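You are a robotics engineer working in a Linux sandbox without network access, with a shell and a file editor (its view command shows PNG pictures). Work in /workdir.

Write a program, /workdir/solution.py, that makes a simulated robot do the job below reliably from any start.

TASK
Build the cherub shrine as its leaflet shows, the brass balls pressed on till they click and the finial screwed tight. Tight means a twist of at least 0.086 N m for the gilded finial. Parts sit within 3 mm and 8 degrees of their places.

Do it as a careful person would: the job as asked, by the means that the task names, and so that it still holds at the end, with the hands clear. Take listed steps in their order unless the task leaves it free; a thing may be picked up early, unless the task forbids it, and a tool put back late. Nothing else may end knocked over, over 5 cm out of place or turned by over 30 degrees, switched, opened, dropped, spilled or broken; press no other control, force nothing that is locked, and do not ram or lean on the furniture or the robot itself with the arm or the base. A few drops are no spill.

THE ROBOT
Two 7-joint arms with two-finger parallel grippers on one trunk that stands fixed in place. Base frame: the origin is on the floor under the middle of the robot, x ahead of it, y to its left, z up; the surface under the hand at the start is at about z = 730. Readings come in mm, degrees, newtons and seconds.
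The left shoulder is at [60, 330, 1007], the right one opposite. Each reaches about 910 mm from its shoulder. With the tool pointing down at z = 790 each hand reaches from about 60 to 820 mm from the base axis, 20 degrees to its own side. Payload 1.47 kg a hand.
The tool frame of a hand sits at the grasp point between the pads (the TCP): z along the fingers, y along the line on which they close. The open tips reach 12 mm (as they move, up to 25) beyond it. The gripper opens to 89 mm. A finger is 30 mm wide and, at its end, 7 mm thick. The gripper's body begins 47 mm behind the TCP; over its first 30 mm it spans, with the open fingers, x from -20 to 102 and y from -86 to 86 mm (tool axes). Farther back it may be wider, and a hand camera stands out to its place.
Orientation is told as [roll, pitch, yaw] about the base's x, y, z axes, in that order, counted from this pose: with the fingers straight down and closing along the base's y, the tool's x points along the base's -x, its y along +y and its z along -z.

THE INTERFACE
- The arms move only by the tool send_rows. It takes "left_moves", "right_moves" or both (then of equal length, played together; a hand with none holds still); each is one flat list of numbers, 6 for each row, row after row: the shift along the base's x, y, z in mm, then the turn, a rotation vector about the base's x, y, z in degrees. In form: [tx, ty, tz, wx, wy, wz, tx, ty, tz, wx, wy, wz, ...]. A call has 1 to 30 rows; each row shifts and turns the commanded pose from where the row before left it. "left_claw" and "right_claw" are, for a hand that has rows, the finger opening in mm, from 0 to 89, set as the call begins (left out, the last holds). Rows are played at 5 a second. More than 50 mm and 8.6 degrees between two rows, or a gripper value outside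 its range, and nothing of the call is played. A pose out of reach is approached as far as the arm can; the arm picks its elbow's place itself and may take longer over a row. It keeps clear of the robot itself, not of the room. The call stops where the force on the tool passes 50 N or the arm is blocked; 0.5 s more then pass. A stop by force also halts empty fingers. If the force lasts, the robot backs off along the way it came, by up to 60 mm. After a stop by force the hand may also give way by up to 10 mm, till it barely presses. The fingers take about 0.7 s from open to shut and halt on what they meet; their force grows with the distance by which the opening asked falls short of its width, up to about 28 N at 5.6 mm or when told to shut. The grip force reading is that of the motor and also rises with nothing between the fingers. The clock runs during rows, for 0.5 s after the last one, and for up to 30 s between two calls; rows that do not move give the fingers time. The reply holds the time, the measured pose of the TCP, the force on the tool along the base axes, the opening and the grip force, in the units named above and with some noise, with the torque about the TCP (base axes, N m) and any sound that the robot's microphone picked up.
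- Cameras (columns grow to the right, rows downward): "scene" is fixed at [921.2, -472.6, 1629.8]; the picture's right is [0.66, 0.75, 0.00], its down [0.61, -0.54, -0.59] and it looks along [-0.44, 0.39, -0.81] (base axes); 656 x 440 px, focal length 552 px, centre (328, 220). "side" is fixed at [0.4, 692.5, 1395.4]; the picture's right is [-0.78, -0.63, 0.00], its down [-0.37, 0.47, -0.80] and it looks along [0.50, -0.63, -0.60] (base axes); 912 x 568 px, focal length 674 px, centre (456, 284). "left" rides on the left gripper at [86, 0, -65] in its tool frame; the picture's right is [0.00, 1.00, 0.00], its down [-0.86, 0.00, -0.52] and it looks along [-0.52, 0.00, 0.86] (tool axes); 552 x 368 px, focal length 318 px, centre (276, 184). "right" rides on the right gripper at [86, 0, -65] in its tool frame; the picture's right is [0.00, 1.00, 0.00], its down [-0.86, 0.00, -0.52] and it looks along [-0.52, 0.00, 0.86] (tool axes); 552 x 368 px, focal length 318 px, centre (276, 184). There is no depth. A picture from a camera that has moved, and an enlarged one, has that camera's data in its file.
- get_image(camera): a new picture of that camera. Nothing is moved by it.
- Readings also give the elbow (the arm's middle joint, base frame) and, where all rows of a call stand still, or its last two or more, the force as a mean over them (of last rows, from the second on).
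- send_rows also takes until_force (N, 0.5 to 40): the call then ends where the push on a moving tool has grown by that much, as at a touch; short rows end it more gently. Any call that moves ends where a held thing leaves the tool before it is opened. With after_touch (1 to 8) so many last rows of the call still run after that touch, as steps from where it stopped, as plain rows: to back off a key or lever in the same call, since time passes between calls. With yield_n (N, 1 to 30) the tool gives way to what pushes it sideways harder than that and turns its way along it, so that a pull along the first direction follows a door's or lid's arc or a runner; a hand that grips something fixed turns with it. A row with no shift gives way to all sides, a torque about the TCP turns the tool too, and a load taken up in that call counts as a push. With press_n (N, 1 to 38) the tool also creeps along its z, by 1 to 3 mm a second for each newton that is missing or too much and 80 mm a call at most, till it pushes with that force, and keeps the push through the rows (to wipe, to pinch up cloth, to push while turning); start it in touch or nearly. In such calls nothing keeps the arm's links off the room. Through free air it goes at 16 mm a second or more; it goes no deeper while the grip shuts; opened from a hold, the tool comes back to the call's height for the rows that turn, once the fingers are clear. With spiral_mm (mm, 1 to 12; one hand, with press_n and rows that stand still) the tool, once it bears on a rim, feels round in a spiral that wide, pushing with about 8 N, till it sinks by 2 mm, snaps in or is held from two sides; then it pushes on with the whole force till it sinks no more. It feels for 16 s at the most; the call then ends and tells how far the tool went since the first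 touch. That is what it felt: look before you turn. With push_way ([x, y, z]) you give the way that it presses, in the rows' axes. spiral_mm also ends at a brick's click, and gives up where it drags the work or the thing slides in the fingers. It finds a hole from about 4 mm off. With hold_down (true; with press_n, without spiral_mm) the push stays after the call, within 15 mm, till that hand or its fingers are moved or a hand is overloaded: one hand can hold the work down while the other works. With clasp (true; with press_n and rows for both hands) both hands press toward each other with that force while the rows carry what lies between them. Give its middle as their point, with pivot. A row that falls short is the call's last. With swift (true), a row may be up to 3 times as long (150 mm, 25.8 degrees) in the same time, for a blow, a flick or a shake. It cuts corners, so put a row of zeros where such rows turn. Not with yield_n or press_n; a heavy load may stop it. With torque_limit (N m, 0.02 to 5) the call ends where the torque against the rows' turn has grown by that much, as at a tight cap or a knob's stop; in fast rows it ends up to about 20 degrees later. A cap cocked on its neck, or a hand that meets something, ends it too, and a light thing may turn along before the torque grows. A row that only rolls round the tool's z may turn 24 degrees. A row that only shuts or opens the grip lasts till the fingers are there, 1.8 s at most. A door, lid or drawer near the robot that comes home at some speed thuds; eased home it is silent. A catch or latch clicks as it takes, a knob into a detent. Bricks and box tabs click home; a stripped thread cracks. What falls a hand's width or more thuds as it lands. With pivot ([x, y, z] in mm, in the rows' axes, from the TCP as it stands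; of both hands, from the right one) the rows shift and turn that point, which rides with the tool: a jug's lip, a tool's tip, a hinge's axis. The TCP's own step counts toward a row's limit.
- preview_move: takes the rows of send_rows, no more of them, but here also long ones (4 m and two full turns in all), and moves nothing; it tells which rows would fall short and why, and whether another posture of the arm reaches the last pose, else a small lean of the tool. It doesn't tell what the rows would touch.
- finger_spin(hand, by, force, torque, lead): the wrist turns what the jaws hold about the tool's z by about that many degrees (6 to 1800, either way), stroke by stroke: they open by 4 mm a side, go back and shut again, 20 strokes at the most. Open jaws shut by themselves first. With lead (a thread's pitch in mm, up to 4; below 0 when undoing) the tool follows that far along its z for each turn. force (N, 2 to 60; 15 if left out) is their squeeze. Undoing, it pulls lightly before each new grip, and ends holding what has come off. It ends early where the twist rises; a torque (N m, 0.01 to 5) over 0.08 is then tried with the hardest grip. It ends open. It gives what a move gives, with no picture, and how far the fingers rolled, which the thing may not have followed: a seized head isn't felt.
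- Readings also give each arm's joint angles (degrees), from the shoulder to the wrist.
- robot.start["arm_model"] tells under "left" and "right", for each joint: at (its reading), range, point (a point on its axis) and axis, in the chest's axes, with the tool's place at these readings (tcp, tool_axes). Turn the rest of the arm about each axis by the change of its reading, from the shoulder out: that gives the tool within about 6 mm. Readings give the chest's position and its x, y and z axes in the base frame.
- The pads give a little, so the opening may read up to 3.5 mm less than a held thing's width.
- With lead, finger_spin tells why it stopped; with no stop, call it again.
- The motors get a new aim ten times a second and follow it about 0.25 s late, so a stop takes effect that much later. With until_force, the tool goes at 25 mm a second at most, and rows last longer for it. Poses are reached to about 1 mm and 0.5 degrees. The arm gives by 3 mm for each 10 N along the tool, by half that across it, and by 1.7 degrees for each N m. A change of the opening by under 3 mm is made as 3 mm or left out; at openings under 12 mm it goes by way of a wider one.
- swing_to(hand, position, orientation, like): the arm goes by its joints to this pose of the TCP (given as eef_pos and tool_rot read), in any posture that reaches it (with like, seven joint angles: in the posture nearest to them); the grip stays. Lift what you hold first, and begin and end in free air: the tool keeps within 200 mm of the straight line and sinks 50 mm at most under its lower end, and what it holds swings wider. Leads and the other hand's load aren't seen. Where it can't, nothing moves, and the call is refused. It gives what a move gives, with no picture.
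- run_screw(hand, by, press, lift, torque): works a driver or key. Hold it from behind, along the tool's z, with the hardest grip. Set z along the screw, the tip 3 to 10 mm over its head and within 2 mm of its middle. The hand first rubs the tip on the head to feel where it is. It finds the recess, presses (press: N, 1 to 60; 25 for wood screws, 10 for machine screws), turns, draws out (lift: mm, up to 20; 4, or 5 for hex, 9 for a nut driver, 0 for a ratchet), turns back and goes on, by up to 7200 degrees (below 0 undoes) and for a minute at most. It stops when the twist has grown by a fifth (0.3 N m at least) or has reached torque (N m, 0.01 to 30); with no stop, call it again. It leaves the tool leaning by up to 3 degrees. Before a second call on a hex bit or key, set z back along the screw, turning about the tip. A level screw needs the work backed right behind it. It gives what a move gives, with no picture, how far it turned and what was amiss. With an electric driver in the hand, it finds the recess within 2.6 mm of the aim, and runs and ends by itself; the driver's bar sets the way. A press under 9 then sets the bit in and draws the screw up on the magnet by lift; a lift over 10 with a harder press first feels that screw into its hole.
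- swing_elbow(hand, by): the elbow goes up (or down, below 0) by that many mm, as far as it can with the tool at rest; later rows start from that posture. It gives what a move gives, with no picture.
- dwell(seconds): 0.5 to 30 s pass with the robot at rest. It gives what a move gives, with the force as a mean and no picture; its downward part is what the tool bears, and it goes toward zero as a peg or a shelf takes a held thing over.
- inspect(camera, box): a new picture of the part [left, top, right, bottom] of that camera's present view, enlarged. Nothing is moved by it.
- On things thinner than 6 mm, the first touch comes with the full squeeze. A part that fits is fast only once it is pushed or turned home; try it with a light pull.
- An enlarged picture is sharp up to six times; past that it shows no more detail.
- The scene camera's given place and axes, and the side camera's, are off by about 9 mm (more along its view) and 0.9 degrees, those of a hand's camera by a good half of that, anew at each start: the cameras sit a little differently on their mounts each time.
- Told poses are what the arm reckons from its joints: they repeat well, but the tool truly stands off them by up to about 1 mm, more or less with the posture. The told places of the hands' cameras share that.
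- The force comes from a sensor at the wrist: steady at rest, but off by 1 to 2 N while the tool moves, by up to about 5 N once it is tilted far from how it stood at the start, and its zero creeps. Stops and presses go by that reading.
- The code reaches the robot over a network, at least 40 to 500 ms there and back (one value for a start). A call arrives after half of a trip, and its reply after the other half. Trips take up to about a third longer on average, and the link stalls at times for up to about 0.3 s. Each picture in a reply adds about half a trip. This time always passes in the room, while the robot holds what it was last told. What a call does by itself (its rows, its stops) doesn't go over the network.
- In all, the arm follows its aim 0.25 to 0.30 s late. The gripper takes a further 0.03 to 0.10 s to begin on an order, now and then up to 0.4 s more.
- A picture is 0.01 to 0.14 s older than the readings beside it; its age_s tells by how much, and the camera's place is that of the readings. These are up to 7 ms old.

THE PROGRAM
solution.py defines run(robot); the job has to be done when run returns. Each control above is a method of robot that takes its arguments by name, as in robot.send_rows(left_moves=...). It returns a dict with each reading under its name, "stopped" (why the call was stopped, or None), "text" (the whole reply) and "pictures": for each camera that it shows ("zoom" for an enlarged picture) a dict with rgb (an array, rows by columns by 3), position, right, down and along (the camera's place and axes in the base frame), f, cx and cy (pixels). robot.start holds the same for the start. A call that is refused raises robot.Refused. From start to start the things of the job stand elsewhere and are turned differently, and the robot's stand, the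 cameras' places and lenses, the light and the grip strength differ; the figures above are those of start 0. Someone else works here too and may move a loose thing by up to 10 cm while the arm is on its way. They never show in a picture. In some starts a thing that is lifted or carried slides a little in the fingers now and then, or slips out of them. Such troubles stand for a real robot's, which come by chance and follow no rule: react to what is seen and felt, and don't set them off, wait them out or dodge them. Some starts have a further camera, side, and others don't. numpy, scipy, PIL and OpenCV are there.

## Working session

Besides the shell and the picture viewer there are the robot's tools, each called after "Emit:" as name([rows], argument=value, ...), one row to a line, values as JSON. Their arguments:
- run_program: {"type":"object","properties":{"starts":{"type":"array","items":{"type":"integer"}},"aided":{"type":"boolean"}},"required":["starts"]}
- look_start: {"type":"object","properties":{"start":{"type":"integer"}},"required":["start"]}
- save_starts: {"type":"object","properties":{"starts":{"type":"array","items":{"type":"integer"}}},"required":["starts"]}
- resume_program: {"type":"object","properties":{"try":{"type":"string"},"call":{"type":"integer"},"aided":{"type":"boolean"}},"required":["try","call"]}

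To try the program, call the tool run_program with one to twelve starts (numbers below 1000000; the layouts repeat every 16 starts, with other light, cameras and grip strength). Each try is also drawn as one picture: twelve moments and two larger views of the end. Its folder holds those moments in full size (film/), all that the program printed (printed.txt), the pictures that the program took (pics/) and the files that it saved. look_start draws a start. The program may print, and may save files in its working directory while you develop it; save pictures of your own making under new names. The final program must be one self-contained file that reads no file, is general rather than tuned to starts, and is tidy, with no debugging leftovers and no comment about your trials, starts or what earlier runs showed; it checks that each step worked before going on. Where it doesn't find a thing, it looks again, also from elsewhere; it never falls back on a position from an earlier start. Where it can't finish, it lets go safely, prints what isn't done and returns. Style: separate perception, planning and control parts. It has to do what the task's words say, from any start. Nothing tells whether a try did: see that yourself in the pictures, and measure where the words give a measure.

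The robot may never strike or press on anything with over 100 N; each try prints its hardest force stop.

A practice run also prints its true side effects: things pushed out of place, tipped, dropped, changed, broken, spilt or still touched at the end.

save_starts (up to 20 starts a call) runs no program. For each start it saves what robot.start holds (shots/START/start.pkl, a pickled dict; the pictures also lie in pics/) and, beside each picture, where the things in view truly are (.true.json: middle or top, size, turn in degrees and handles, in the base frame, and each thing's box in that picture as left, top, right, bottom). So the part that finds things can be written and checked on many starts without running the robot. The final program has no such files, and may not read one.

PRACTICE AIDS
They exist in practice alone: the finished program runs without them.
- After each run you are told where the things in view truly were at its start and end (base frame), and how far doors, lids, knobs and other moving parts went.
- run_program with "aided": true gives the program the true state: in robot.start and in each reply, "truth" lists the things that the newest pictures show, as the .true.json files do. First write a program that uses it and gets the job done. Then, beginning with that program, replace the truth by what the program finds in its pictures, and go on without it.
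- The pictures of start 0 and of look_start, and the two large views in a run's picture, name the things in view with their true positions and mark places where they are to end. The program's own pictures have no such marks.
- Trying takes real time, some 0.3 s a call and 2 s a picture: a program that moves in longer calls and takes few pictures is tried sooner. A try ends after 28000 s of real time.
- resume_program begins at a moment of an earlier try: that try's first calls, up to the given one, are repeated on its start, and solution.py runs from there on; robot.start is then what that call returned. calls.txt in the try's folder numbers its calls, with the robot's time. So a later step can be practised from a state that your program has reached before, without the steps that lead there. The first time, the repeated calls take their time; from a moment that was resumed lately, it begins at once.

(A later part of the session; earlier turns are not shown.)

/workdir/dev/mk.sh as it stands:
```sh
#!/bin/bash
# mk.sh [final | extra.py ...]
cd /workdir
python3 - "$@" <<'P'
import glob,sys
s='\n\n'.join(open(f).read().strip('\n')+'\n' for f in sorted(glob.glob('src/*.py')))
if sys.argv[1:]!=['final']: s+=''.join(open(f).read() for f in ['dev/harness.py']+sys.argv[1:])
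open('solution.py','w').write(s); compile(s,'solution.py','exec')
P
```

Emit:
run_program(starts=[26,27,28,29,30,31,19,23], aided=true)

```text
start 26: the program ran to its end; ended at 3531 s after 1864 calls; force stops 0; side effects: shrine panel is still touched; picture: runs/046_start26/film.png
truly, at the start (base frame, mm): black plinth middle [478.0, 3.0, 777.0], turned -89.0 degrees; turned leg middle [358.0, 223.0, 757.0], turned -79.0 degrees; turned leg middle [355.0, 51.0, 757.0], turned -64.0 degrees; turned leg middle [636.0, 138.0, 757.0], turned -80.0 degrees; turned leg middle [440.0, 342.0, 757.0], turned 12.0 degrees; black deck middle [480.0, 225.0, 757.0], turned -90.0 degrees; gilded timer case middle [579.0, 489.0, 755.0], turned 179.0 degrees; cherub panel middle [617.0, -300.0, 807.0], turned -90.0 degrees; resin wing middle [610.0, -172.0, 775.0], turned -90.0 degrees; candle cup middle [502.0, -172.0, 753.0], turned -95.0 degrees; little candle middle [378.0, -97.0, 766.0], turned -50.0 degrees; resin wing middle [540.0, -172.0, 775.0], turned -90.0 degrees; candle cup middle [644.0, -211.0, 753.0], turned 81.0 degrees; little candle middle [570.0, -290.0, 766.0], turned -105.0 degrees; halo cog middle [590.0, 160.0, 748.0], turned -90.0 degrees; oval medallion middle [540.0, -290.0, 764.0], turned -90.0 degrees
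truly, at the end (base frame, mm): black plinth middle [475.0, 3.0, 777.0], turned -90.0 degrees; turned leg middle [464.0, 73.0, 777.0], turned -80.0 degrees; turned leg middle [465.0, -67.0, 777.0], turned -169.0 degrees; turned leg middle [526.0, -67.0, 777.0], turned -171.0 degrees; turned leg middle [524.0, 74.0, 777.0], turned -34.0 degrees; black deck middle [495.0, 3.0, 807.0], turned -89.0 degrees; gilded timer case middle [502.0, 3.0, 870.0], turned -89.0 degrees; cherub panel middle [410.0, -218.0, 1086.0], turned -179.0 degrees; resin wing middle [609.0, -172.0, 775.0], turned -90.0 degrees; candle cup middle [501.0, -172.0, 753.0], turned -95.0 degrees; little candle middle [377.0, -97.0, 766.0], turned -50.0 degrees; resin wing middle [539.0, -172.0, 775.0], turned -90.0 degrees; candle cup middle [643.0, -211.0, 753.0], turned 81.0 degrees; little candle middle [567.0, -307.0, 749.0], turned -29.0 degrees; halo cog middle [590.0, 160.0, 748.0], turned -90.0 degrees; oval medallion middle [535.0, -291.0, 764.0], turned -90.0 degrees
 way.
1334 While finishing: the left arm finds no way.
1344 While finishing: the left arm finds no way.
1354 Step 17: the left arm finds no way.
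1364 Step 17: the left arm finds no way.
1374 Step 17: the left arm finds no way.
1384 Step 17: the left arm finds no way.
1394 Step 17: the left arm finds no way.
1404 Step 17: the left arm finds no way.
1414 Step 17: the left arm finds no way.
1424 Step 17: the left arm finds no way.
1424 SKIP 17
1434 While finishing: the left arm finds no way.
1444 While finishing: the left arm finds no way.
1454 While finishing: the left arm finds no way.
1464 While finishing: the left arm finds no way.
1474 Step 18: the left arm finds no way.
1484 Step 18: the left arm finds no way.
1494 Step 18: the left arm finds no way.
1504 Step 18: the left arm finds no way.
1514 Step 18: the left arm finds no way.
1524 Step 18: the left arm finds no way.
1534 Step 18: the left arm finds no way.
1544 Step 18: the left arm finds no way.
1544 SKIP 18
1554 While finishing: the left arm finds no way.
1564 While finishing: the left arm finds no way.
1574 While finishing: the left arm finds no way.
1584 While finishing: the left arm finds no way.
1594 Step 19: the left arm finds no way.
1604 Step 19: the left arm finds no way.
1614 Step 19: the left arm finds no way.
1624 Step 19: the left arm finds no way.
1634 Step 19: the left arm finds no way.
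1644 Step 19: the left arm finds no way.
1654 Step 19: the left arm finds no way.
1664 Step 19: the left arm finds no way.
1664 SKIP 19
1674 While finishing: the left arm finds no way.
1684 While finishing: the left arm finds no way.
1694 While finishing: the left arm finds no way.
1704 While finishing: the left arm finds no way.
1714 Step 20: the left arm finds no way.
1724 Step 20: the left arm finds no way.
1734 Step 20: the left arm finds no way.
1744 Step 20: the left arm finds no way.
1754 Step 20: the left arm finds no way.
1764 Step 20: the left arm finds no way.
1774 Step 20: the left arm finds no way.
1784 Step 20: the left arm finds no way.
1784 SKIP 20
1794 While finishing: the left arm finds no way.
1804 While finishing: the left arm finds no way.
1814 While finishing: the left arm finds no way.
1824 While finishing: the left arm finds no way.
1834 While finishing: the left arm finds no way.
1844 While finishing: the left arm finds no way.
1854 While finishing: the left arm finds no way.
1864 While finishing: the left arm finds no way.
1864 []
calls 1864 robot s 3530.5 real 4087 cpu 726

start 27: the program ran to its end; ended at 2348 s after 1181 calls; force stops 0; side effects: none; picture: runs/046_start27/film.png
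truly, at the start (base frame, mm): black plinth middle [475.0, 100.0, 777.0], turned -90.0 degrees; turned leg middle [385.0, 435.0, 757.0], turned -176.0 degrees; turned leg middle [237.0, 340.0, 740.0], turned -90.0 degrees; turned leg middle [242.0, 248.0, 740.0], turned 88.0 degrees; turned leg middle [239.0, 389.0, 740.0], turned 91.0 degrees; black deck middle [430.0, 325.0, 757.0], turned -90.0 degrees; gilded timer case middle [598.0, 467.0, 816.0], turned 172.0 degrees; cherub panel middle [567.0, -200.0, 807.0], turned -90.0 degrees; resin wing middle [560.0, -72.0, 775.0], turned -90.0 degrees; candle cup middle [301.0, -103.0, 753.0], turned -31.0 degrees; little candle middle [582.0, 41.0, 766.0], turned -28.0 degrees; resin wing middle [490.0, -72.0, 775.0], turned -90.0 degrees; candle cup middle [307.0, -234.0, 753.0], turned -174.0 degrees; little candle middle [452.0, -293.0, 754.0], turned -83.0 degrees; halo cog middle [562.0, 260.0, 748.0], turned -94.0 degrees; oval medallion middle [490.0, -190.0, 764.0], turned -90.0 degrees
truly, at the end (base frame, mm): black plinth middle [474.0, 100.0, 777.0], turned -90.0 degrees; turned leg middle [524.0, 170.0, 777.0], turned -176.0 degrees; turned leg middle [463.0, 30.0, 777.0], turned 87.0 degrees; turned leg middle [523.0, 30.0, 777.0], turned -109.0 degrees; turned leg middle [464.0, 170.0, 777.0], turned -170.0 degrees; black deck middle [494.0, 100.0, 807.0], turned -90.0 degrees; gilded timer case middle [502.0, 101.0, 870.0], turned -90.0 degrees; cherub panel middle [464.0, 101.0, 861.0], turned -90.0 degrees; resin wing middle [505.0, 14.0, 913.0], turned -90.0 degrees; candle cup middle [426.0, 167.0, 773.0], turned 147.0 degrees; little candle middle [425.0, 34.0, 797.0], turned 137.0 degrees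; resin wing middle [559.0, -87.0, 745.0], turned -175.0 degrees; candle cup middle [425.0, 34.0, 773.0], turned 8.0 degrees; little candle middle [425.0, 167.0, 797.0], turned 158.0 degrees; halo cog middle [502.0, 101.0, 927.0], turned -73.0 degrees; oval medallion middle [422.0, 101.0, 775.0], turned 90.0 degrees
250 INJECT 6 ball [ 462. -130.  857.]
254 Step 6: the ball slipped out of the fingers.
317 INJECT 7 ball [444. -47. 864.]
321 Step 7: the ball slipped out of the fingers.
478 INJECT 11 cherub panel [ 534. -174. 1002.]
482 Step 11: the cherub panel slipped out of the fingers.
550 INJECT 12 wing [480.  -8. 925.]
554 Step 12: the wing slipped out of the fingers.
623 INJECT 13 wing [567. -86. 908.]
627 Step 13: the wing slipped out of the fingers.
653 Step 13: there is no way to bring the wing to its seat.
675 Step 13: there is no way to bring the wing to its seat.
696 Step 13: there is no way to bring the wing to its seat.
717 Step 13: there is no way to bring the wing to its seat.
738 Step 13: there is no way to bring the wing to its seat.
759 Step 13: there is no way to bring the wing to its seat.
780 Step 13: there is no way to bring the wing to its seat.
780 SKIP 13
790 INJECT 14 cog [583. 257. 840.]
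794 Step 14: the cog slipped out of the fingers.
851 INJECT 15 finial [332.  80. 837.]
855 Step 15: the finial slipped out of the fingers.
919 INJECT 16 cup [328. -52. 827.]
923 Step 16: the cup slipped out of the fingers.
985 INJECT 17 cup [ 314. -216.  826.]
989 Step 17: the cup slipped out of the fingers.
1097 INJECT 20 medallion [ 450. -149.  905.]
1101 Step 20: the medallion slipped out of the fingers.
1181 []
calls 1181 robot s 2347.8 real 2768 cpu 220

start 28: the program ran to its end; ended at 3149 s after 1832 calls; force stops 0; side effects: none; picture: runs/046_start28/film.png
truly, at the start (base frame, mm): black plinth middle [448.0, 87.0, 777.0], turned -5.0 degrees; turned leg middle [349.0, 365.0, 757.0], turned -173.0 degrees; turned leg middle [327.0, 278.0, 757.0], turned 174.0 degrees; turned leg middle [288.0, 210.0, 740.0], turned -86.0 degrees; turned leg middle [409.0, 303.0, 757.0], turned -117.0 degrees; black deck middle [480.0, 325.0, 757.0], turned -90.0 degrees; gilded timer case middle [657.0, 385.0, 816.0], turned 145.0 degrees; cherub panel middle [617.0, -200.0, 807.0], turned -90.0 degrees; resin wing middle [610.0, -72.0, 775.0], turned -90.0 degrees; candle cup middle [377.0, -168.0, 753.0], turned -142.0 degrees; little candle middle [606.0, -300.0, 737.0], turned 180.0 degrees; resin wing middle [540.0, -72.0, 775.0], turned -90.0 degrees; candle cup middle [551.0, -313.0, 742.0], turned -176.0 degrees; little candle middle [607.0, -9.0, 766.0], turned -117.0 degrees; halo cog middle [603.0, 265.0, 748.0], turned -78.0 degrees; oval medallion middle [540.0, -190.0, 764.0], turned -90.0 degrees
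truly, at the end (base frame, mm): black plinth middle [451.0, 96.0, 777.0], turned -6.0 degrees; turned leg middle [380.0, 94.0, 777.0], turned -8.0 degrees; turned leg middle [387.0, 154.0, 777.0], turned 143.0 degrees; turned leg middle [520.0, 79.0, 777.0], turned -40.0 degrees; turned leg middle [526.0, 139.0, 777.0], turned -163.0 degrees; black deck middle [454.0, 116.0, 790.0], turned 174.0 degrees; gilded timer case middle [415.0, 347.0, 816.0], turned 0.0 degrees; cherub panel middle [655.0, -135.0, 752.0], turned -142.0 degrees; resin wing middle [618.0, -50.0, 775.0], turned -89.0 degrees; candle cup middle [388.0, -152.0, 753.0], turned -141.0 degrees; little candle middle [606.0, -300.0, 737.0], turned 180.0 degrees; resin wing middle [549.0, -52.0, 775.0], turned -89.0 degrees; candle cup middle [551.0, -313.0, 742.0], turned -176.0 degrees; little candle middle [615.0, 12.0, 766.0], turned -116.0 degrees; halo cog middle [605.0, 286.0, 748.0], turned -77.0 degrees; oval medallion middle [551.0, -170.0, 764.0], turned -89.0 degrees
176 Step 5: the deck isn't where it was.
206 INJECT 5 deck [436. 232. 856.]
210 Step 5: the deck slipped out of the fingers.
253 Step 5: the deck isn't where it was.
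504 Step 5: the deck doesn't go into its seat.
538 Step 5: the deck doesn't go into its seat.
571 Step 6: the ball isn't where it was.
712 Step 8: the right hand was held up.
827 Step 8: the right hand was held up.
840 Step 8: the right arm was held up on its way.
895 Step 8: the ball isn't where it was.
908 Step 8: the right arm was held up on its way.
909 Step 8: the right arm was held up on its way.
966 Step 8: the right hand was held up.
1047 Step 8: the right hand was held up.
1047 SKIP 8
1056 Step 9: the right hand was held up.
1085 Step 9: the right hand was held up.
1114 Step 9: the right hand was held up.
1143 Step 9: the right hand was held up.
1173 Step 9: the right hand was held up.
1205 INJECT 9 ball [ 653. -160.  823.]
1209 Step 9: the ball slipped out of the fingers.
1297 Step 9: the ball isn't where it was.
1328 Step 9: the right hand was held up.
1328 SKIP 9
1340 INJECT 10 timer case [655. 311. 926.]
1344 Step 10: the timer case slipped out of the fingers.
1376 Step 10: the timer case slipped out of the fingers.
1486 Step 10: the timer case doesn't go into its seat.
1568 Step 10: the timer case doesn't go into its seat.
1621 Step 10: the timer case doesn't go into its seat.
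1671 Step 10: the timer case doesn't go into its seat.
1765 Step 10: the timer case doesn't go into its seat.
1822 Step 10: the timer case doesn't go into its seat.
1822 SKIP 10
1832 []
calls 1832 robot s 3148.4 real 3993 cpu 284

start 29: the program ran to its end; ended at 2249 s after 1200 calls; force stops 0; side effects: none; picture: runs/046_start29/film.png
truly, at the start (base frame, mm): black plinth middle [537.0, 29.0, 777.0], turned 2.0 degrees; turned leg middle [578.0, 132.0, 757.0], turned -45.0 degrees; turned leg middle [393.0, 157.0, 757.0], turned -33.0 degrees; turned leg middle [501.0, 404.0, 757.0], turned 73.0 degrees; turned leg middle [299.0, 237.0, 741.0], turned -85.0 degrees; black deck middle [480.0, 275.0, 757.0], turned -90.0 degrees; gilded timer case middle [615.0, 384.0, 816.0], turned 11.0 degrees; cherub panel middle [617.0, -250.0, 807.0], turned -90.0 degrees; resin wing middle [610.0, -122.0, 775.0], turned -90.0 degrees; candle cup middle [350.0, -353.0, 742.0], turned 1.0 degrees; little candle middle [369.0, 23.0, 766.0], turned -167.0 degrees; resin wing middle [540.0, -122.0, 775.0], turned -90.0 degrees; candle cup middle [628.0, -348.0, 741.0], turned 0.0 degrees; little candle middle [506.0, -312.0, 766.0], turned 64.0 degrees; halo cog middle [634.0, 167.0, 748.0], turned 44.0 degrees; oval medallion middle [540.0, -240.0, 764.0], turned -90.0 degrees
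truly, at the end (base frame, mm): black plinth middle [535.0, 28.0, 777.0], turned 2.0 degrees; turned leg middle [603.0, 80.0, 777.0], turned -45.0 degrees; turned leg middle [463.0, 75.0, 777.0], turned -33.0 degrees; turned leg middle [465.0, 15.0, 777.0], turned 103.0 degrees; turned leg middle [605.0, 21.0, 777.0], turned 104.0 degrees; black deck middle [534.0, 48.0, 807.0], turned 3.0 degrees; gilded timer case middle [534.0, 56.0, 870.0], turned 3.0 degrees; cherub panel middle [536.0, 19.0, 861.0], turned 3.0 degrees; resin wing middle [620.0, 65.0, 913.0], turned 3.0 degrees; candle cup middle [470.0, -22.0, 773.0], turned -74.0 degrees; little candle middle [603.0, -18.0, 797.0], turned -77.0 degrees; resin wing middle [573.0, -114.0, 745.0], turned -141.0 degrees; candle cup middle [602.0, -18.0, 773.0], turned 93.0 degrees; little candle middle [470.0, -22.0, 797.0], turned -116.0 degrees; halo cog middle [534.0, 55.0, 927.0], turned 26.0 degrees; oval medallion middle [537.0, -24.0, 775.0], turned -177.0 degrees
261 Step 6: the ball doesn't go into its seat.
316 Step 6: the ball doesn't go into its seat.
367 Step 6: the ball doesn't go into its seat.
571 INJECT 11 cherub panel [ 547. -188. 1033.]
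575 Step 11: the cherub panel slipped out of the fingers.
640 INJECT 12 wing [543. -69. 916.]
644 Step 12: the wing slipped out of the fingers.
701 Step 13: there is no way to bring the wing to its seat.
725 Step 13: there is no way to bring the wing to its seat.
747 Step 13: there is no way to bring the wing to its seat.
769 Step 13: there is no way to bring the wing to its seat.
791 Step 13: there is no way to bring the wing to its seat.
813 Step 13: there is no way to bring the wing to its seat.
835 Step 13: there is no way to bring the wing to its seat.
857 Step 13: there is no way to bring the wing to its seat.
857 SKIP 13
867 INJECT 14 cog [638. 167. 844.]
871 Step 14: the cog slipped out of the fingers.
993 INJECT 17 cup [ 632. -324.  818.]
997 Step 17: the cup slipped out of the fingers.
1118 INJECT 20 medallion [ 544. -191.  824.]
1122 Step 20: the medallion slipped out of the fingers.
1200 []
calls 1200 robot s 2248.8 real 3597 cpu 210

start 30: the program ran to its end; ended at 899 s after 555 calls; force stops 0; side effects: shrine panel is still touched; picture: runs/046_start30/film.png
truly, at the start (base frame, mm): black plinth middle [396.0, 18.0, 777.0], turned 13.0 degrees; turned leg middle [564.0, 194.0, 757.0], turned -23.0 degrees; turned leg middle [355.0, 306.0, 757.0], turned -47.0 degrees; turned leg middle [339.0, 156.0, 757.0], turned -133.0 degrees; turned leg middle [427.0, 145.0, 757.0], turned -96.0 degrees; black deck middle [514.0, 337.0, 757.0], turned 93.0 degrees; gilded timer case middle [602.0, 335.0, 816.0], turned -90.0 degrees; cherub panel middle [617.0, -250.0, 807.0], turned -90.0 degrees; resin wing middle [610.0, -122.0, 775.0], turned -90.0 degrees; candle cup middle [421.0, -338.0, 742.0], turned -45.0 degrees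; little candle middle [478.0, -360.0, 754.0], turned 18.0 degrees; resin wing middle [540.0, -122.0, 775.0], turned -90.0 degrees; candle cup middle [642.0, -34.0, 753.0], turned 92.0 degrees; little candle middle [532.0, -179.0, 766.0], turned 89.0 degrees; halo cog middle [612.0, 145.0, 748.0], turned 159.0 degrees; oval medallion middle [540.0, -240.0, 764.0], turned -90.0 degrees
truly, at the end (base frame, mm): black plinth middle [396.0, 18.0, 777.0], turned 12.0 degrees; turned leg middle [329.0, -6.0, 777.0], turned 15.0 degrees; turned leg middle [466.0, 24.0, 777.0], turned -77.0 degrees; turned leg middle [317.0, 52.0, 777.0], turned 77.0 degrees; turned leg middle [454.0, 82.0, 777.0], turned -6.0 degrees; black deck middle [392.0, 38.0, 807.0], turned 12.0 degrees; gilded timer case middle [390.0, 45.0, 870.0], turned 12.0 degrees; cherub panel middle [420.0, 219.0, 1086.0], turned 0.0 degrees; resin wing middle [610.0, -122.0, 775.0], turned -90.0 degrees; candle cup middle [421.0, -338.0, 742.0], turned -45.0 degrees; little candle middle [478.0, -360.0, 754.0], turned 18.0 degrees; resin wing middle [540.0, -122.0, 775.0], turned -90.0 degrees; candle cup middle [642.0, -34.0, 753.0], turned 92.0 degrees; little candle middle [501.0, -181.0, 749.0], turned 94.0 degrees; halo cog middle [612.0, 145.0, 748.0], turned 159.0 degrees; oval medallion middle [537.0, -241.0, 764.0], turned -90.0 degrees
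p 17: the right arm has no clear way.
555 Step 17: the right arm has no clear way.
555 Step 17: the right arm has no clear way.
555 Step 17: the right arm has no clear way.
555 Step 17: the right arm has no clear way.
555 Step 17: the right arm has no clear way.
555 SKIP 17
555 While finishing: the right arm has no clear way.
555 While finishing: the right arm has no clear way.
555 While finishing: the right arm has no clear way.
555 While finishing: the right arm has no clear way.
555 Step 18: the right arm has no clear way.
555 Step 18: the right arm has no clear way.
555 Step 18: the right arm has no clear way.
555 Step 18: the right arm has no clear way.
555 Step 18: the right arm has no clear way.
555 Step 18: the right arm has no clear way.
555 Step 18: the right arm has no clear way.
555 Step 18: the right arm has no clear way.
555 SKIP 18
555 While finishing: the right arm has no clear way.
555 While finishing: the right arm has no clear way.
555 While finishing: the right arm has no clear way.
555 While finishing: the right arm has no clear way.
555 Step 19: the right arm has no clear way.
555 Step 19: the right arm has no clear way.
555 Step 19: the right arm has no clear way.
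555 Step 19: the right arm has no clear way.
555 Step 19: the right arm has no clear way.
555 Step 19: the right arm has no clear way.
555 Step 19: the right arm has no clear way.
555 Step 19: the right arm has no clear way.
555 SKIP 19
555 While finishing: the right arm has no clear way.
555 While finishing: the right arm has no clear way.
555 While finishing: the right arm has no clear way.
555 While finishing: the right arm has no clear way.
555 Step 20: the right arm has no clear way.
555 Step 20: the right arm has no clear way.
555 Step 20: the right arm has no clear way.
555 Step 20: the right arm has no clear way.
555 Step 20: the right arm has no clear way.
555 Step 20: the right arm has no clear way.
555 Step 20: the right arm has no clear way.
555 Step 20: the right arm has no clear way.
555 SKIP 20
555 While finishing: the right arm has no clear way.
555 While finishing: the right arm has no clear way.
555 While finishing: the right arm has no clear way.
555 While finishing: the right arm has no clear way.
555 While finishing: the right arm has no clear way.
555 While finishing: the right arm has no clear way.
555 While finishing: the right arm has no clear way.
555 While finishing: the right arm has no clear way.
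555 []
calls 555 robot s 898.7 real 1665 cpu 758

start 31: the program ran to its end; ended at 2709 s after 1691 calls; force stops 0; side effects: shrine ball1 on the floor; shrine panel is still touched; picture: runs/046_start31/film.png
truly, at the start (base frame, mm): black plinth middle [487.0, -61.0, 777.0], turned 180.0 degrees; turned leg middle [334.0, 126.0, 740.0], turned 90.0 degrees; turned leg middle [344.0, 76.0, 740.0], turned 88.0 degrees; turned leg middle [435.0, 236.0, 757.0], turned 141.0 degrees; turned leg middle [551.0, 363.0, 740.0], turned -2.0 degrees; black deck middle [530.0, 175.0, 757.0], turned -90.0 degrees; gilded timer case middle [684.0, 276.0, 816.0], turned -22.0 degrees; cherub panel middle [667.0, -350.0, 807.0], turned -90.0 degrees; resin wing middle [660.0, -222.0, 775.0], turned -90.0 degrees; candle cup middle [652.0, -435.0, 742.0], turned -84.0 degrees; little candle middle [507.0, -449.0, 737.0], turned 0.0 degrees; resin wing middle [590.0, -222.0, 775.0], turned -90.0 degrees; candle cup middle [405.0, -262.0, 753.0], turned 88.0 degrees; little candle middle [463.0, -380.0, 766.0], turned -149.0 degrees; halo cog middle [640.0, 110.0, 748.0], turned -90.0 degrees; oval medallion middle [590.0, -340.0, 764.0], turned -90.0 degrees
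truly, at the end (base frame, mm): black plinth middle [486.0, -60.0, 777.0], turned 180.0 degrees; turned leg middle [556.0, -50.0, 777.0], turned 64.0 degrees; turned leg middle [415.0, -49.0, 777.0], turned 138.0 degrees; turned leg middle [555.0, -110.0, 777.0], turned 67.0 degrees; turned leg middle [416.0, -109.0, 777.0], turned 71.0 degrees; black deck middle [485.0, -79.0, 807.0], turned 180.0 degrees; gilded timer case middle [485.0, -87.0, 870.0], turned 180.0 degrees; cherub panel middle [419.0, 219.0, 1082.0], turned 0.0 degrees; resin wing middle [661.0, -222.0, 775.0], turned -90.0 degrees; candle cup middle [652.0, -435.0, 742.0], turned -84.0 degrees; little candle middle [507.0, -449.0, 737.0], turned 0.0 degrees; resin wing middle [590.0, -222.0, 775.0], turned -90.0 degrees; candle cup middle [404.0, -261.0, 753.0], turned 87.0 degrees; little candle middle [463.0, -380.0, 766.0], turned -149.0 degrees; halo cog middle [640.0, 110.0, 748.0], turned -90.0 degrees; oval medallion middle [587.0, -340.0, 764.0], turned -90.0 degrees
right arm has no clear way.
1691 Step 17: the right arm has no clear way.
1691 Step 17: the right arm has no clear way.
1691 Step 17: the right arm has no clear way.
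1691 Step 17: the right arm has no clear way.
1691 SKIP 17
1691 While finishing: the right arm has no clear way.
1691 While finishing: the right arm has no clear way.
1691 While finishing: the right arm has no clear way.
1691 While finishing: the right arm has no clear way.
1691 Step 18: the right arm has no clear way.
1691 Step 18: the right arm has no clear way.
1691 Step 18: the right arm has no clear way.
1691 Step 18: the right arm has no clear way.
1691 Step 18: the right arm has no clear way.
1691 Step 18: the right arm has no clear way.
1691 Step 18: the right arm has no clear way.
1691 Step 18: the right arm has no clear way.
1691 SKIP 18
1691 While finishing: the right arm has no clear way.
1691 While finishing: the right arm has no clear way.
1691 While finishing: the right arm has no clear way.
1691 While finishing: the right arm has no clear way.
1691 Step 19: the right arm has no clear way.
1691 Step 19: the right arm has no clear way.
1691 Step 19: the right arm has no clear way.
1691 Step 19: the right arm has no clear way.
1691 Step 19: the right arm has no clear way.
1691 Step 19: the right arm has no clear way.
1691 Step 19: the right arm has no clear way.
1691 Step 19: the right arm has no clear way.
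1691 SKIP 19
1691 While finishing: the right arm has no clear way.
1691 While finishing: the right arm has no clear way.
1691 While finishing: the right arm has no clear way.
1691 While finishing: the right arm has no clear way.
1691 Step 20: the right arm has no clear way.
1691 Step 20: the right arm has no clear way.
1691 Step 20: the right arm has no clear way.
1691 Step 20: the right arm has no clear way.
1691 Step 20: the right arm has no clear way.
1691 Step 20: the right arm has no clear way.
1691 Step 20: the right arm has no clear way.
1691 Step 20: the right arm has no clear way.
1691 SKIP 20
1691 While finishing: the right arm has no clear way.
1691 While finishing: the right arm has no clear way.
1691 While finishing: the right arm has no clear way.
1691 While finishing: the right arm has no clear way.
1691 While finishing: the right arm has no clear way.
1691 While finishing: the right arm has no clear way.
1691 While finishing: the right arm has no clear way.
1691 While finishing: the right arm has no clear way.
1691 []
calls 1691 robot s 2708.6 real 3221 cpu 982

start 19: the program ran to its end; ended at 822 s after 564 calls; force stops 0; side effects: none; picture: runs/046_start19/film.png
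truly, at the start (base frame, mm): black plinth middle [575.0, 50.0, 777.0], turned -90.0 degrees; turned leg middle [400.0, 467.0, 740.0], turned 177.0 degrees; turned leg middle [404.0, 361.0, 757.0], turned -43.0 degrees; turned leg middle [346.0, 110.0, 740.0], turned 89.0 degrees; turned leg middle [376.0, 201.0, 757.0], turned 137.0 degrees; black deck middle [495.0, 417.0, 757.0], turned -88.0 degrees; gilded timer case middle [815.0, 352.0, 755.0], turned 79.0 degrees; cherub panel middle [667.0, -250.0, 807.0], turned -90.0 degrees; resin wing middle [660.0, -122.0, 775.0], turned -90.0 degrees; candle cup middle [481.0, -220.0, 753.0], turned -33.0 degrees; little candle middle [416.0, -200.0, 766.0], turned 165.0 degrees; resin wing middle [590.0, -122.0, 775.0], turned -90.0 degrees; candle cup middle [466.0, -349.0, 742.0], turned 28.0 degrees; little candle middle [647.0, -354.0, 737.0], turned -180.0 degrees; halo cog middle [376.0, 281.0, 748.0], turned -108.0 degrees; oval medallion middle [590.0, -240.0, 764.0], turned -90.0 degrees
truly, at the end (base frame, mm): black plinth middle [575.0, 50.0, 777.0], turned -90.0 degrees; turned leg middle [566.0, 120.0, 777.0], turned 177.0 degrees; turned leg middle [625.0, 120.0, 777.0], turned -117.0 degrees; turned leg middle [565.0, -20.0, 777.0], turned 102.0 degrees; turned leg middle [625.0, -20.0, 777.0], turned 61.0 degrees; black deck middle [595.0, 50.0, 807.0], turned -90.0 degrees; gilded timer case middle [843.0, 380.0, 755.0], turned 66.0 degrees; cherub panel middle [667.0, -250.0, 807.0], turned -90.0 degrees; resin wing middle [660.0, -122.0, 775.0], turned -90.0 degrees; candle cup middle [481.0, -220.0, 753.0], turned -33.0 degrees; little candle middle [416.0, -200.0, 766.0], turned 165.0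 degrees; resin wing middle [590.0, -122.0, 775.0], turned -90.0 degrees; candle cup middle [466.0, -349.0, 742.0], turned 28.0 degrees; little candle middle [647.0, -354.0, 737.0], turned -180.0 degrees; halo cog middle [376.0, 281.0, 748.0], turned -108.0 degrees; oval medallion middle [590.0, -240.0, 764.0], turned -90.0 degrees
233 INJECT 5 deck [557. 345. 834.]
237 Step 5: the deck slipped out of the fingers.
410 INJECT 10 timer case [882. 372. 835.]
414 Step 10: the timer case slipped out of the fingers.
437 Step 10: there is no way to bring the timer case to its seat.
458 Step 10: there is no way to bring the timer case to its seat.
479 Step 10: there is no way to bring the timer case to its seat.
500 Step 10: there is no way to bring the timer case to its seat.
521 Step 10: there is no way to bring the timer case to its seat.
542 Step 10: there is no way to bring the timer case to its seat.
563 Step 10: there is no way to bring the timer case to its seat.
563 SKIP 10
564 []
calls 564 robot s 822.2 real 751 cpu 120

start 23: the program ran to its end; ended at 7136 s after 4493 calls; force stops 0; side effects: shrine finial on the floor; picture: runs/046_start23/film.png
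truly, at the start (base frame, mm): black plinth middle [475.0, -50.0, 777.0], turned -90.0 degrees; turned leg middle [330.0, 239.0, 757.0], turned 88.0 degrees; turned leg middle [564.0, 105.0, 757.0], turned 173.0 degrees; turned leg middle [496.0, 349.0, 740.0], turned -6.0 degrees; turned leg middle [297.0, 96.0, 757.0], turned 22.0 degrees; black deck middle [430.0, 175.0, 757.0], turned -90.0 degrees; gilded timer case middle [573.0, 281.0, 816.0], turned -73.0 degrees; cherub panel middle [567.0, -350.0, 807.0], turned -90.0 degrees; resin wing middle [560.0, -222.0, 775.0], turned -90.0 degrees; candle cup middle [541.0, -451.0, 742.0], turned -177.0 degrees; little candle middle [345.0, -238.0, 766.0], turned 34.0 degrees; resin wing middle [490.0, -222.0, 775.0], turned -90.0 degrees; candle cup middle [368.0, -434.0, 742.0], turned -140.0 degrees; little candle middle [438.0, -453.0, 737.0], turned 0.0 degrees; halo cog middle [590.0, -22.0, 748.0], turned -173.0 degrees; oval medallion middle [490.0, -340.0, 764.0], turned -90.0 degrees
truly, at the end (base frame, mm): black plinth middle [473.0, -52.0, 777.0], turned -89.0 degrees; turned leg middle [522.0, 19.0, 777.0], turned 75.0 degrees; turned leg middle [462.0, 18.0, 777.0], turned 166.0 degrees; turned leg middle [464.0, -122.0, 777.0], turned -103.0 degrees; turned leg middle [524.0, -121.0, 777.0], turned -50.0 degrees; black deck middle [493.0, -51.0, 807.0], turned -89.0 degrees; gilded timer case middle [502.0, -50.0, 870.0], turned -89.0 degrees; cherub panel middle [434.0, 212.0, 751.0], turned 0.0 degrees; resin wing middle [506.0, -136.0, 913.0], turned -89.0 degrees; candle cup middle [426.0, -119.0, 773.0], turned -121.0 degrees; little candle middle [424.0, 13.0, 797.0], turned 136.0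 degrees; resin wing middle [631.0, -172.0, 733.0], turned 54.0 degrees; candle cup middle [424.0, 14.0, 773.0], turned 116.0 degrees; little candle middle [491.0, 278.0, 749.0], turned -163.0 degrees; halo cog middle [502.0, -50.0, 927.0], turned -38.0 degrees; oval medallion middle [421.0, -52.0, 775.0], turned -89.0 degrees
er case doesn't go into its seat.
772 Step 10: the timer case doesn't go into its seat.
814 Step 10: the timer case slipped out of the fingers.
880 Step 10: the timer case doesn't go into its seat.
925 INJECT 11 cherub panel [ 556. -326.  955.]
929 Step 11: the cherub panel slipped out of the fingers.
1022 Step 11: the fingers missed the cherub panel.
1056 Step 11: the left arm has no clear way.
1068 Step 11: the right hand was held up.
1079 Step 11: the right hand was held up.
1090 Step 11: the right hand was held up.
1101 Step 11: the right hand was held up.
1112 Step 11: the right hand was held up.
1112 SKIP 11
1120 While finishing: the cherub panel slipped out of the fingers.
1127 Step 12: the wing isn't where it was.
1157 INJECT 12 wing [ 547. -182.  910.]
1161 Step 12: the wing slipped out of the fingers.
1216 Step 13: there is no way to bring the wing to its seat.
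1238 Step 13: there is no way to bring the wing to its seat.
1261 Step 13: there is no way to bring the wing to its seat.
1284 Step 13: there is no way to bring the wing to its seat.
1307 Step 13: there is no way to bring the wing to its seat.
1330 Step 13: there is no way to bring the wing to its seat.
1353 Step 13: there is no way to bring the wing to its seat.
1376 Step 13: there is no way to bring the wing to its seat.
1376 SKIP 13
1418 INJECT 15 finial [268.  18. 822.]
1422 Step 15: the finial slipped out of the fingers.
1902 Step 15: the finial isn't where it was.
2368 Step 15: no finial is to be seen.
2703 Step 15: there is no way to bring the finial to its seat.
3255 Step 15: no finial is to be seen.
3691 Step 15: no finial is to be seen.
4138 Step 15: no finial is to be seen.
4138 SKIP 15
4148 INJECT 16 cup [ 504. -364.  860.]
4152 Step 16: the cup slipped out of the fingers.
4212 Step 17: the right hand was held up.
4217 Step 17: the right hand was held up.
4284 INJECT 19 candle [ 392. -418.  830.]
4288 Step 19: the candle slipped out of the fingers.
4372 Step 19: the candle has slid too far in the fingers.
4378 Step 19: the candle has slid too far in the fingers.
4383 Step 19: the left hand was held up.
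4389 Step 19: the candle has slid too far in the fingers.
4395 Step 19: the candle has slid too far in the fingers.
4401 Step 19: the left hand was held up.
4407 Step 19: the candle has slid too far in the fingers.
4407 SKIP 19
4425 INJECT 20 medallion [ 504. -294.  886.]
4429 Step 20: the medallion slipped out of the fingers.
4493 []
calls 4493 robot s 7136.0 real 7059 cpu 1514
```

```bash
cd /workdir; dev/mk.sh; wc -l src/*.py
```

```text
    15 src/00_head.py
   289 src/10_geometry.py
   241 src/20_kit.py
   172 src/30_fit.py
   245 src/35_find.py
   182 src/37_tumble.py
   238 src/40_scene.py
   149 src/50_arm.py
   308 src/55_grasp.py
   103 src/58_route.py
   218 src/70_hand.py
   192 src/75_look.py
   368 src/80_job.py
  2720 total
```

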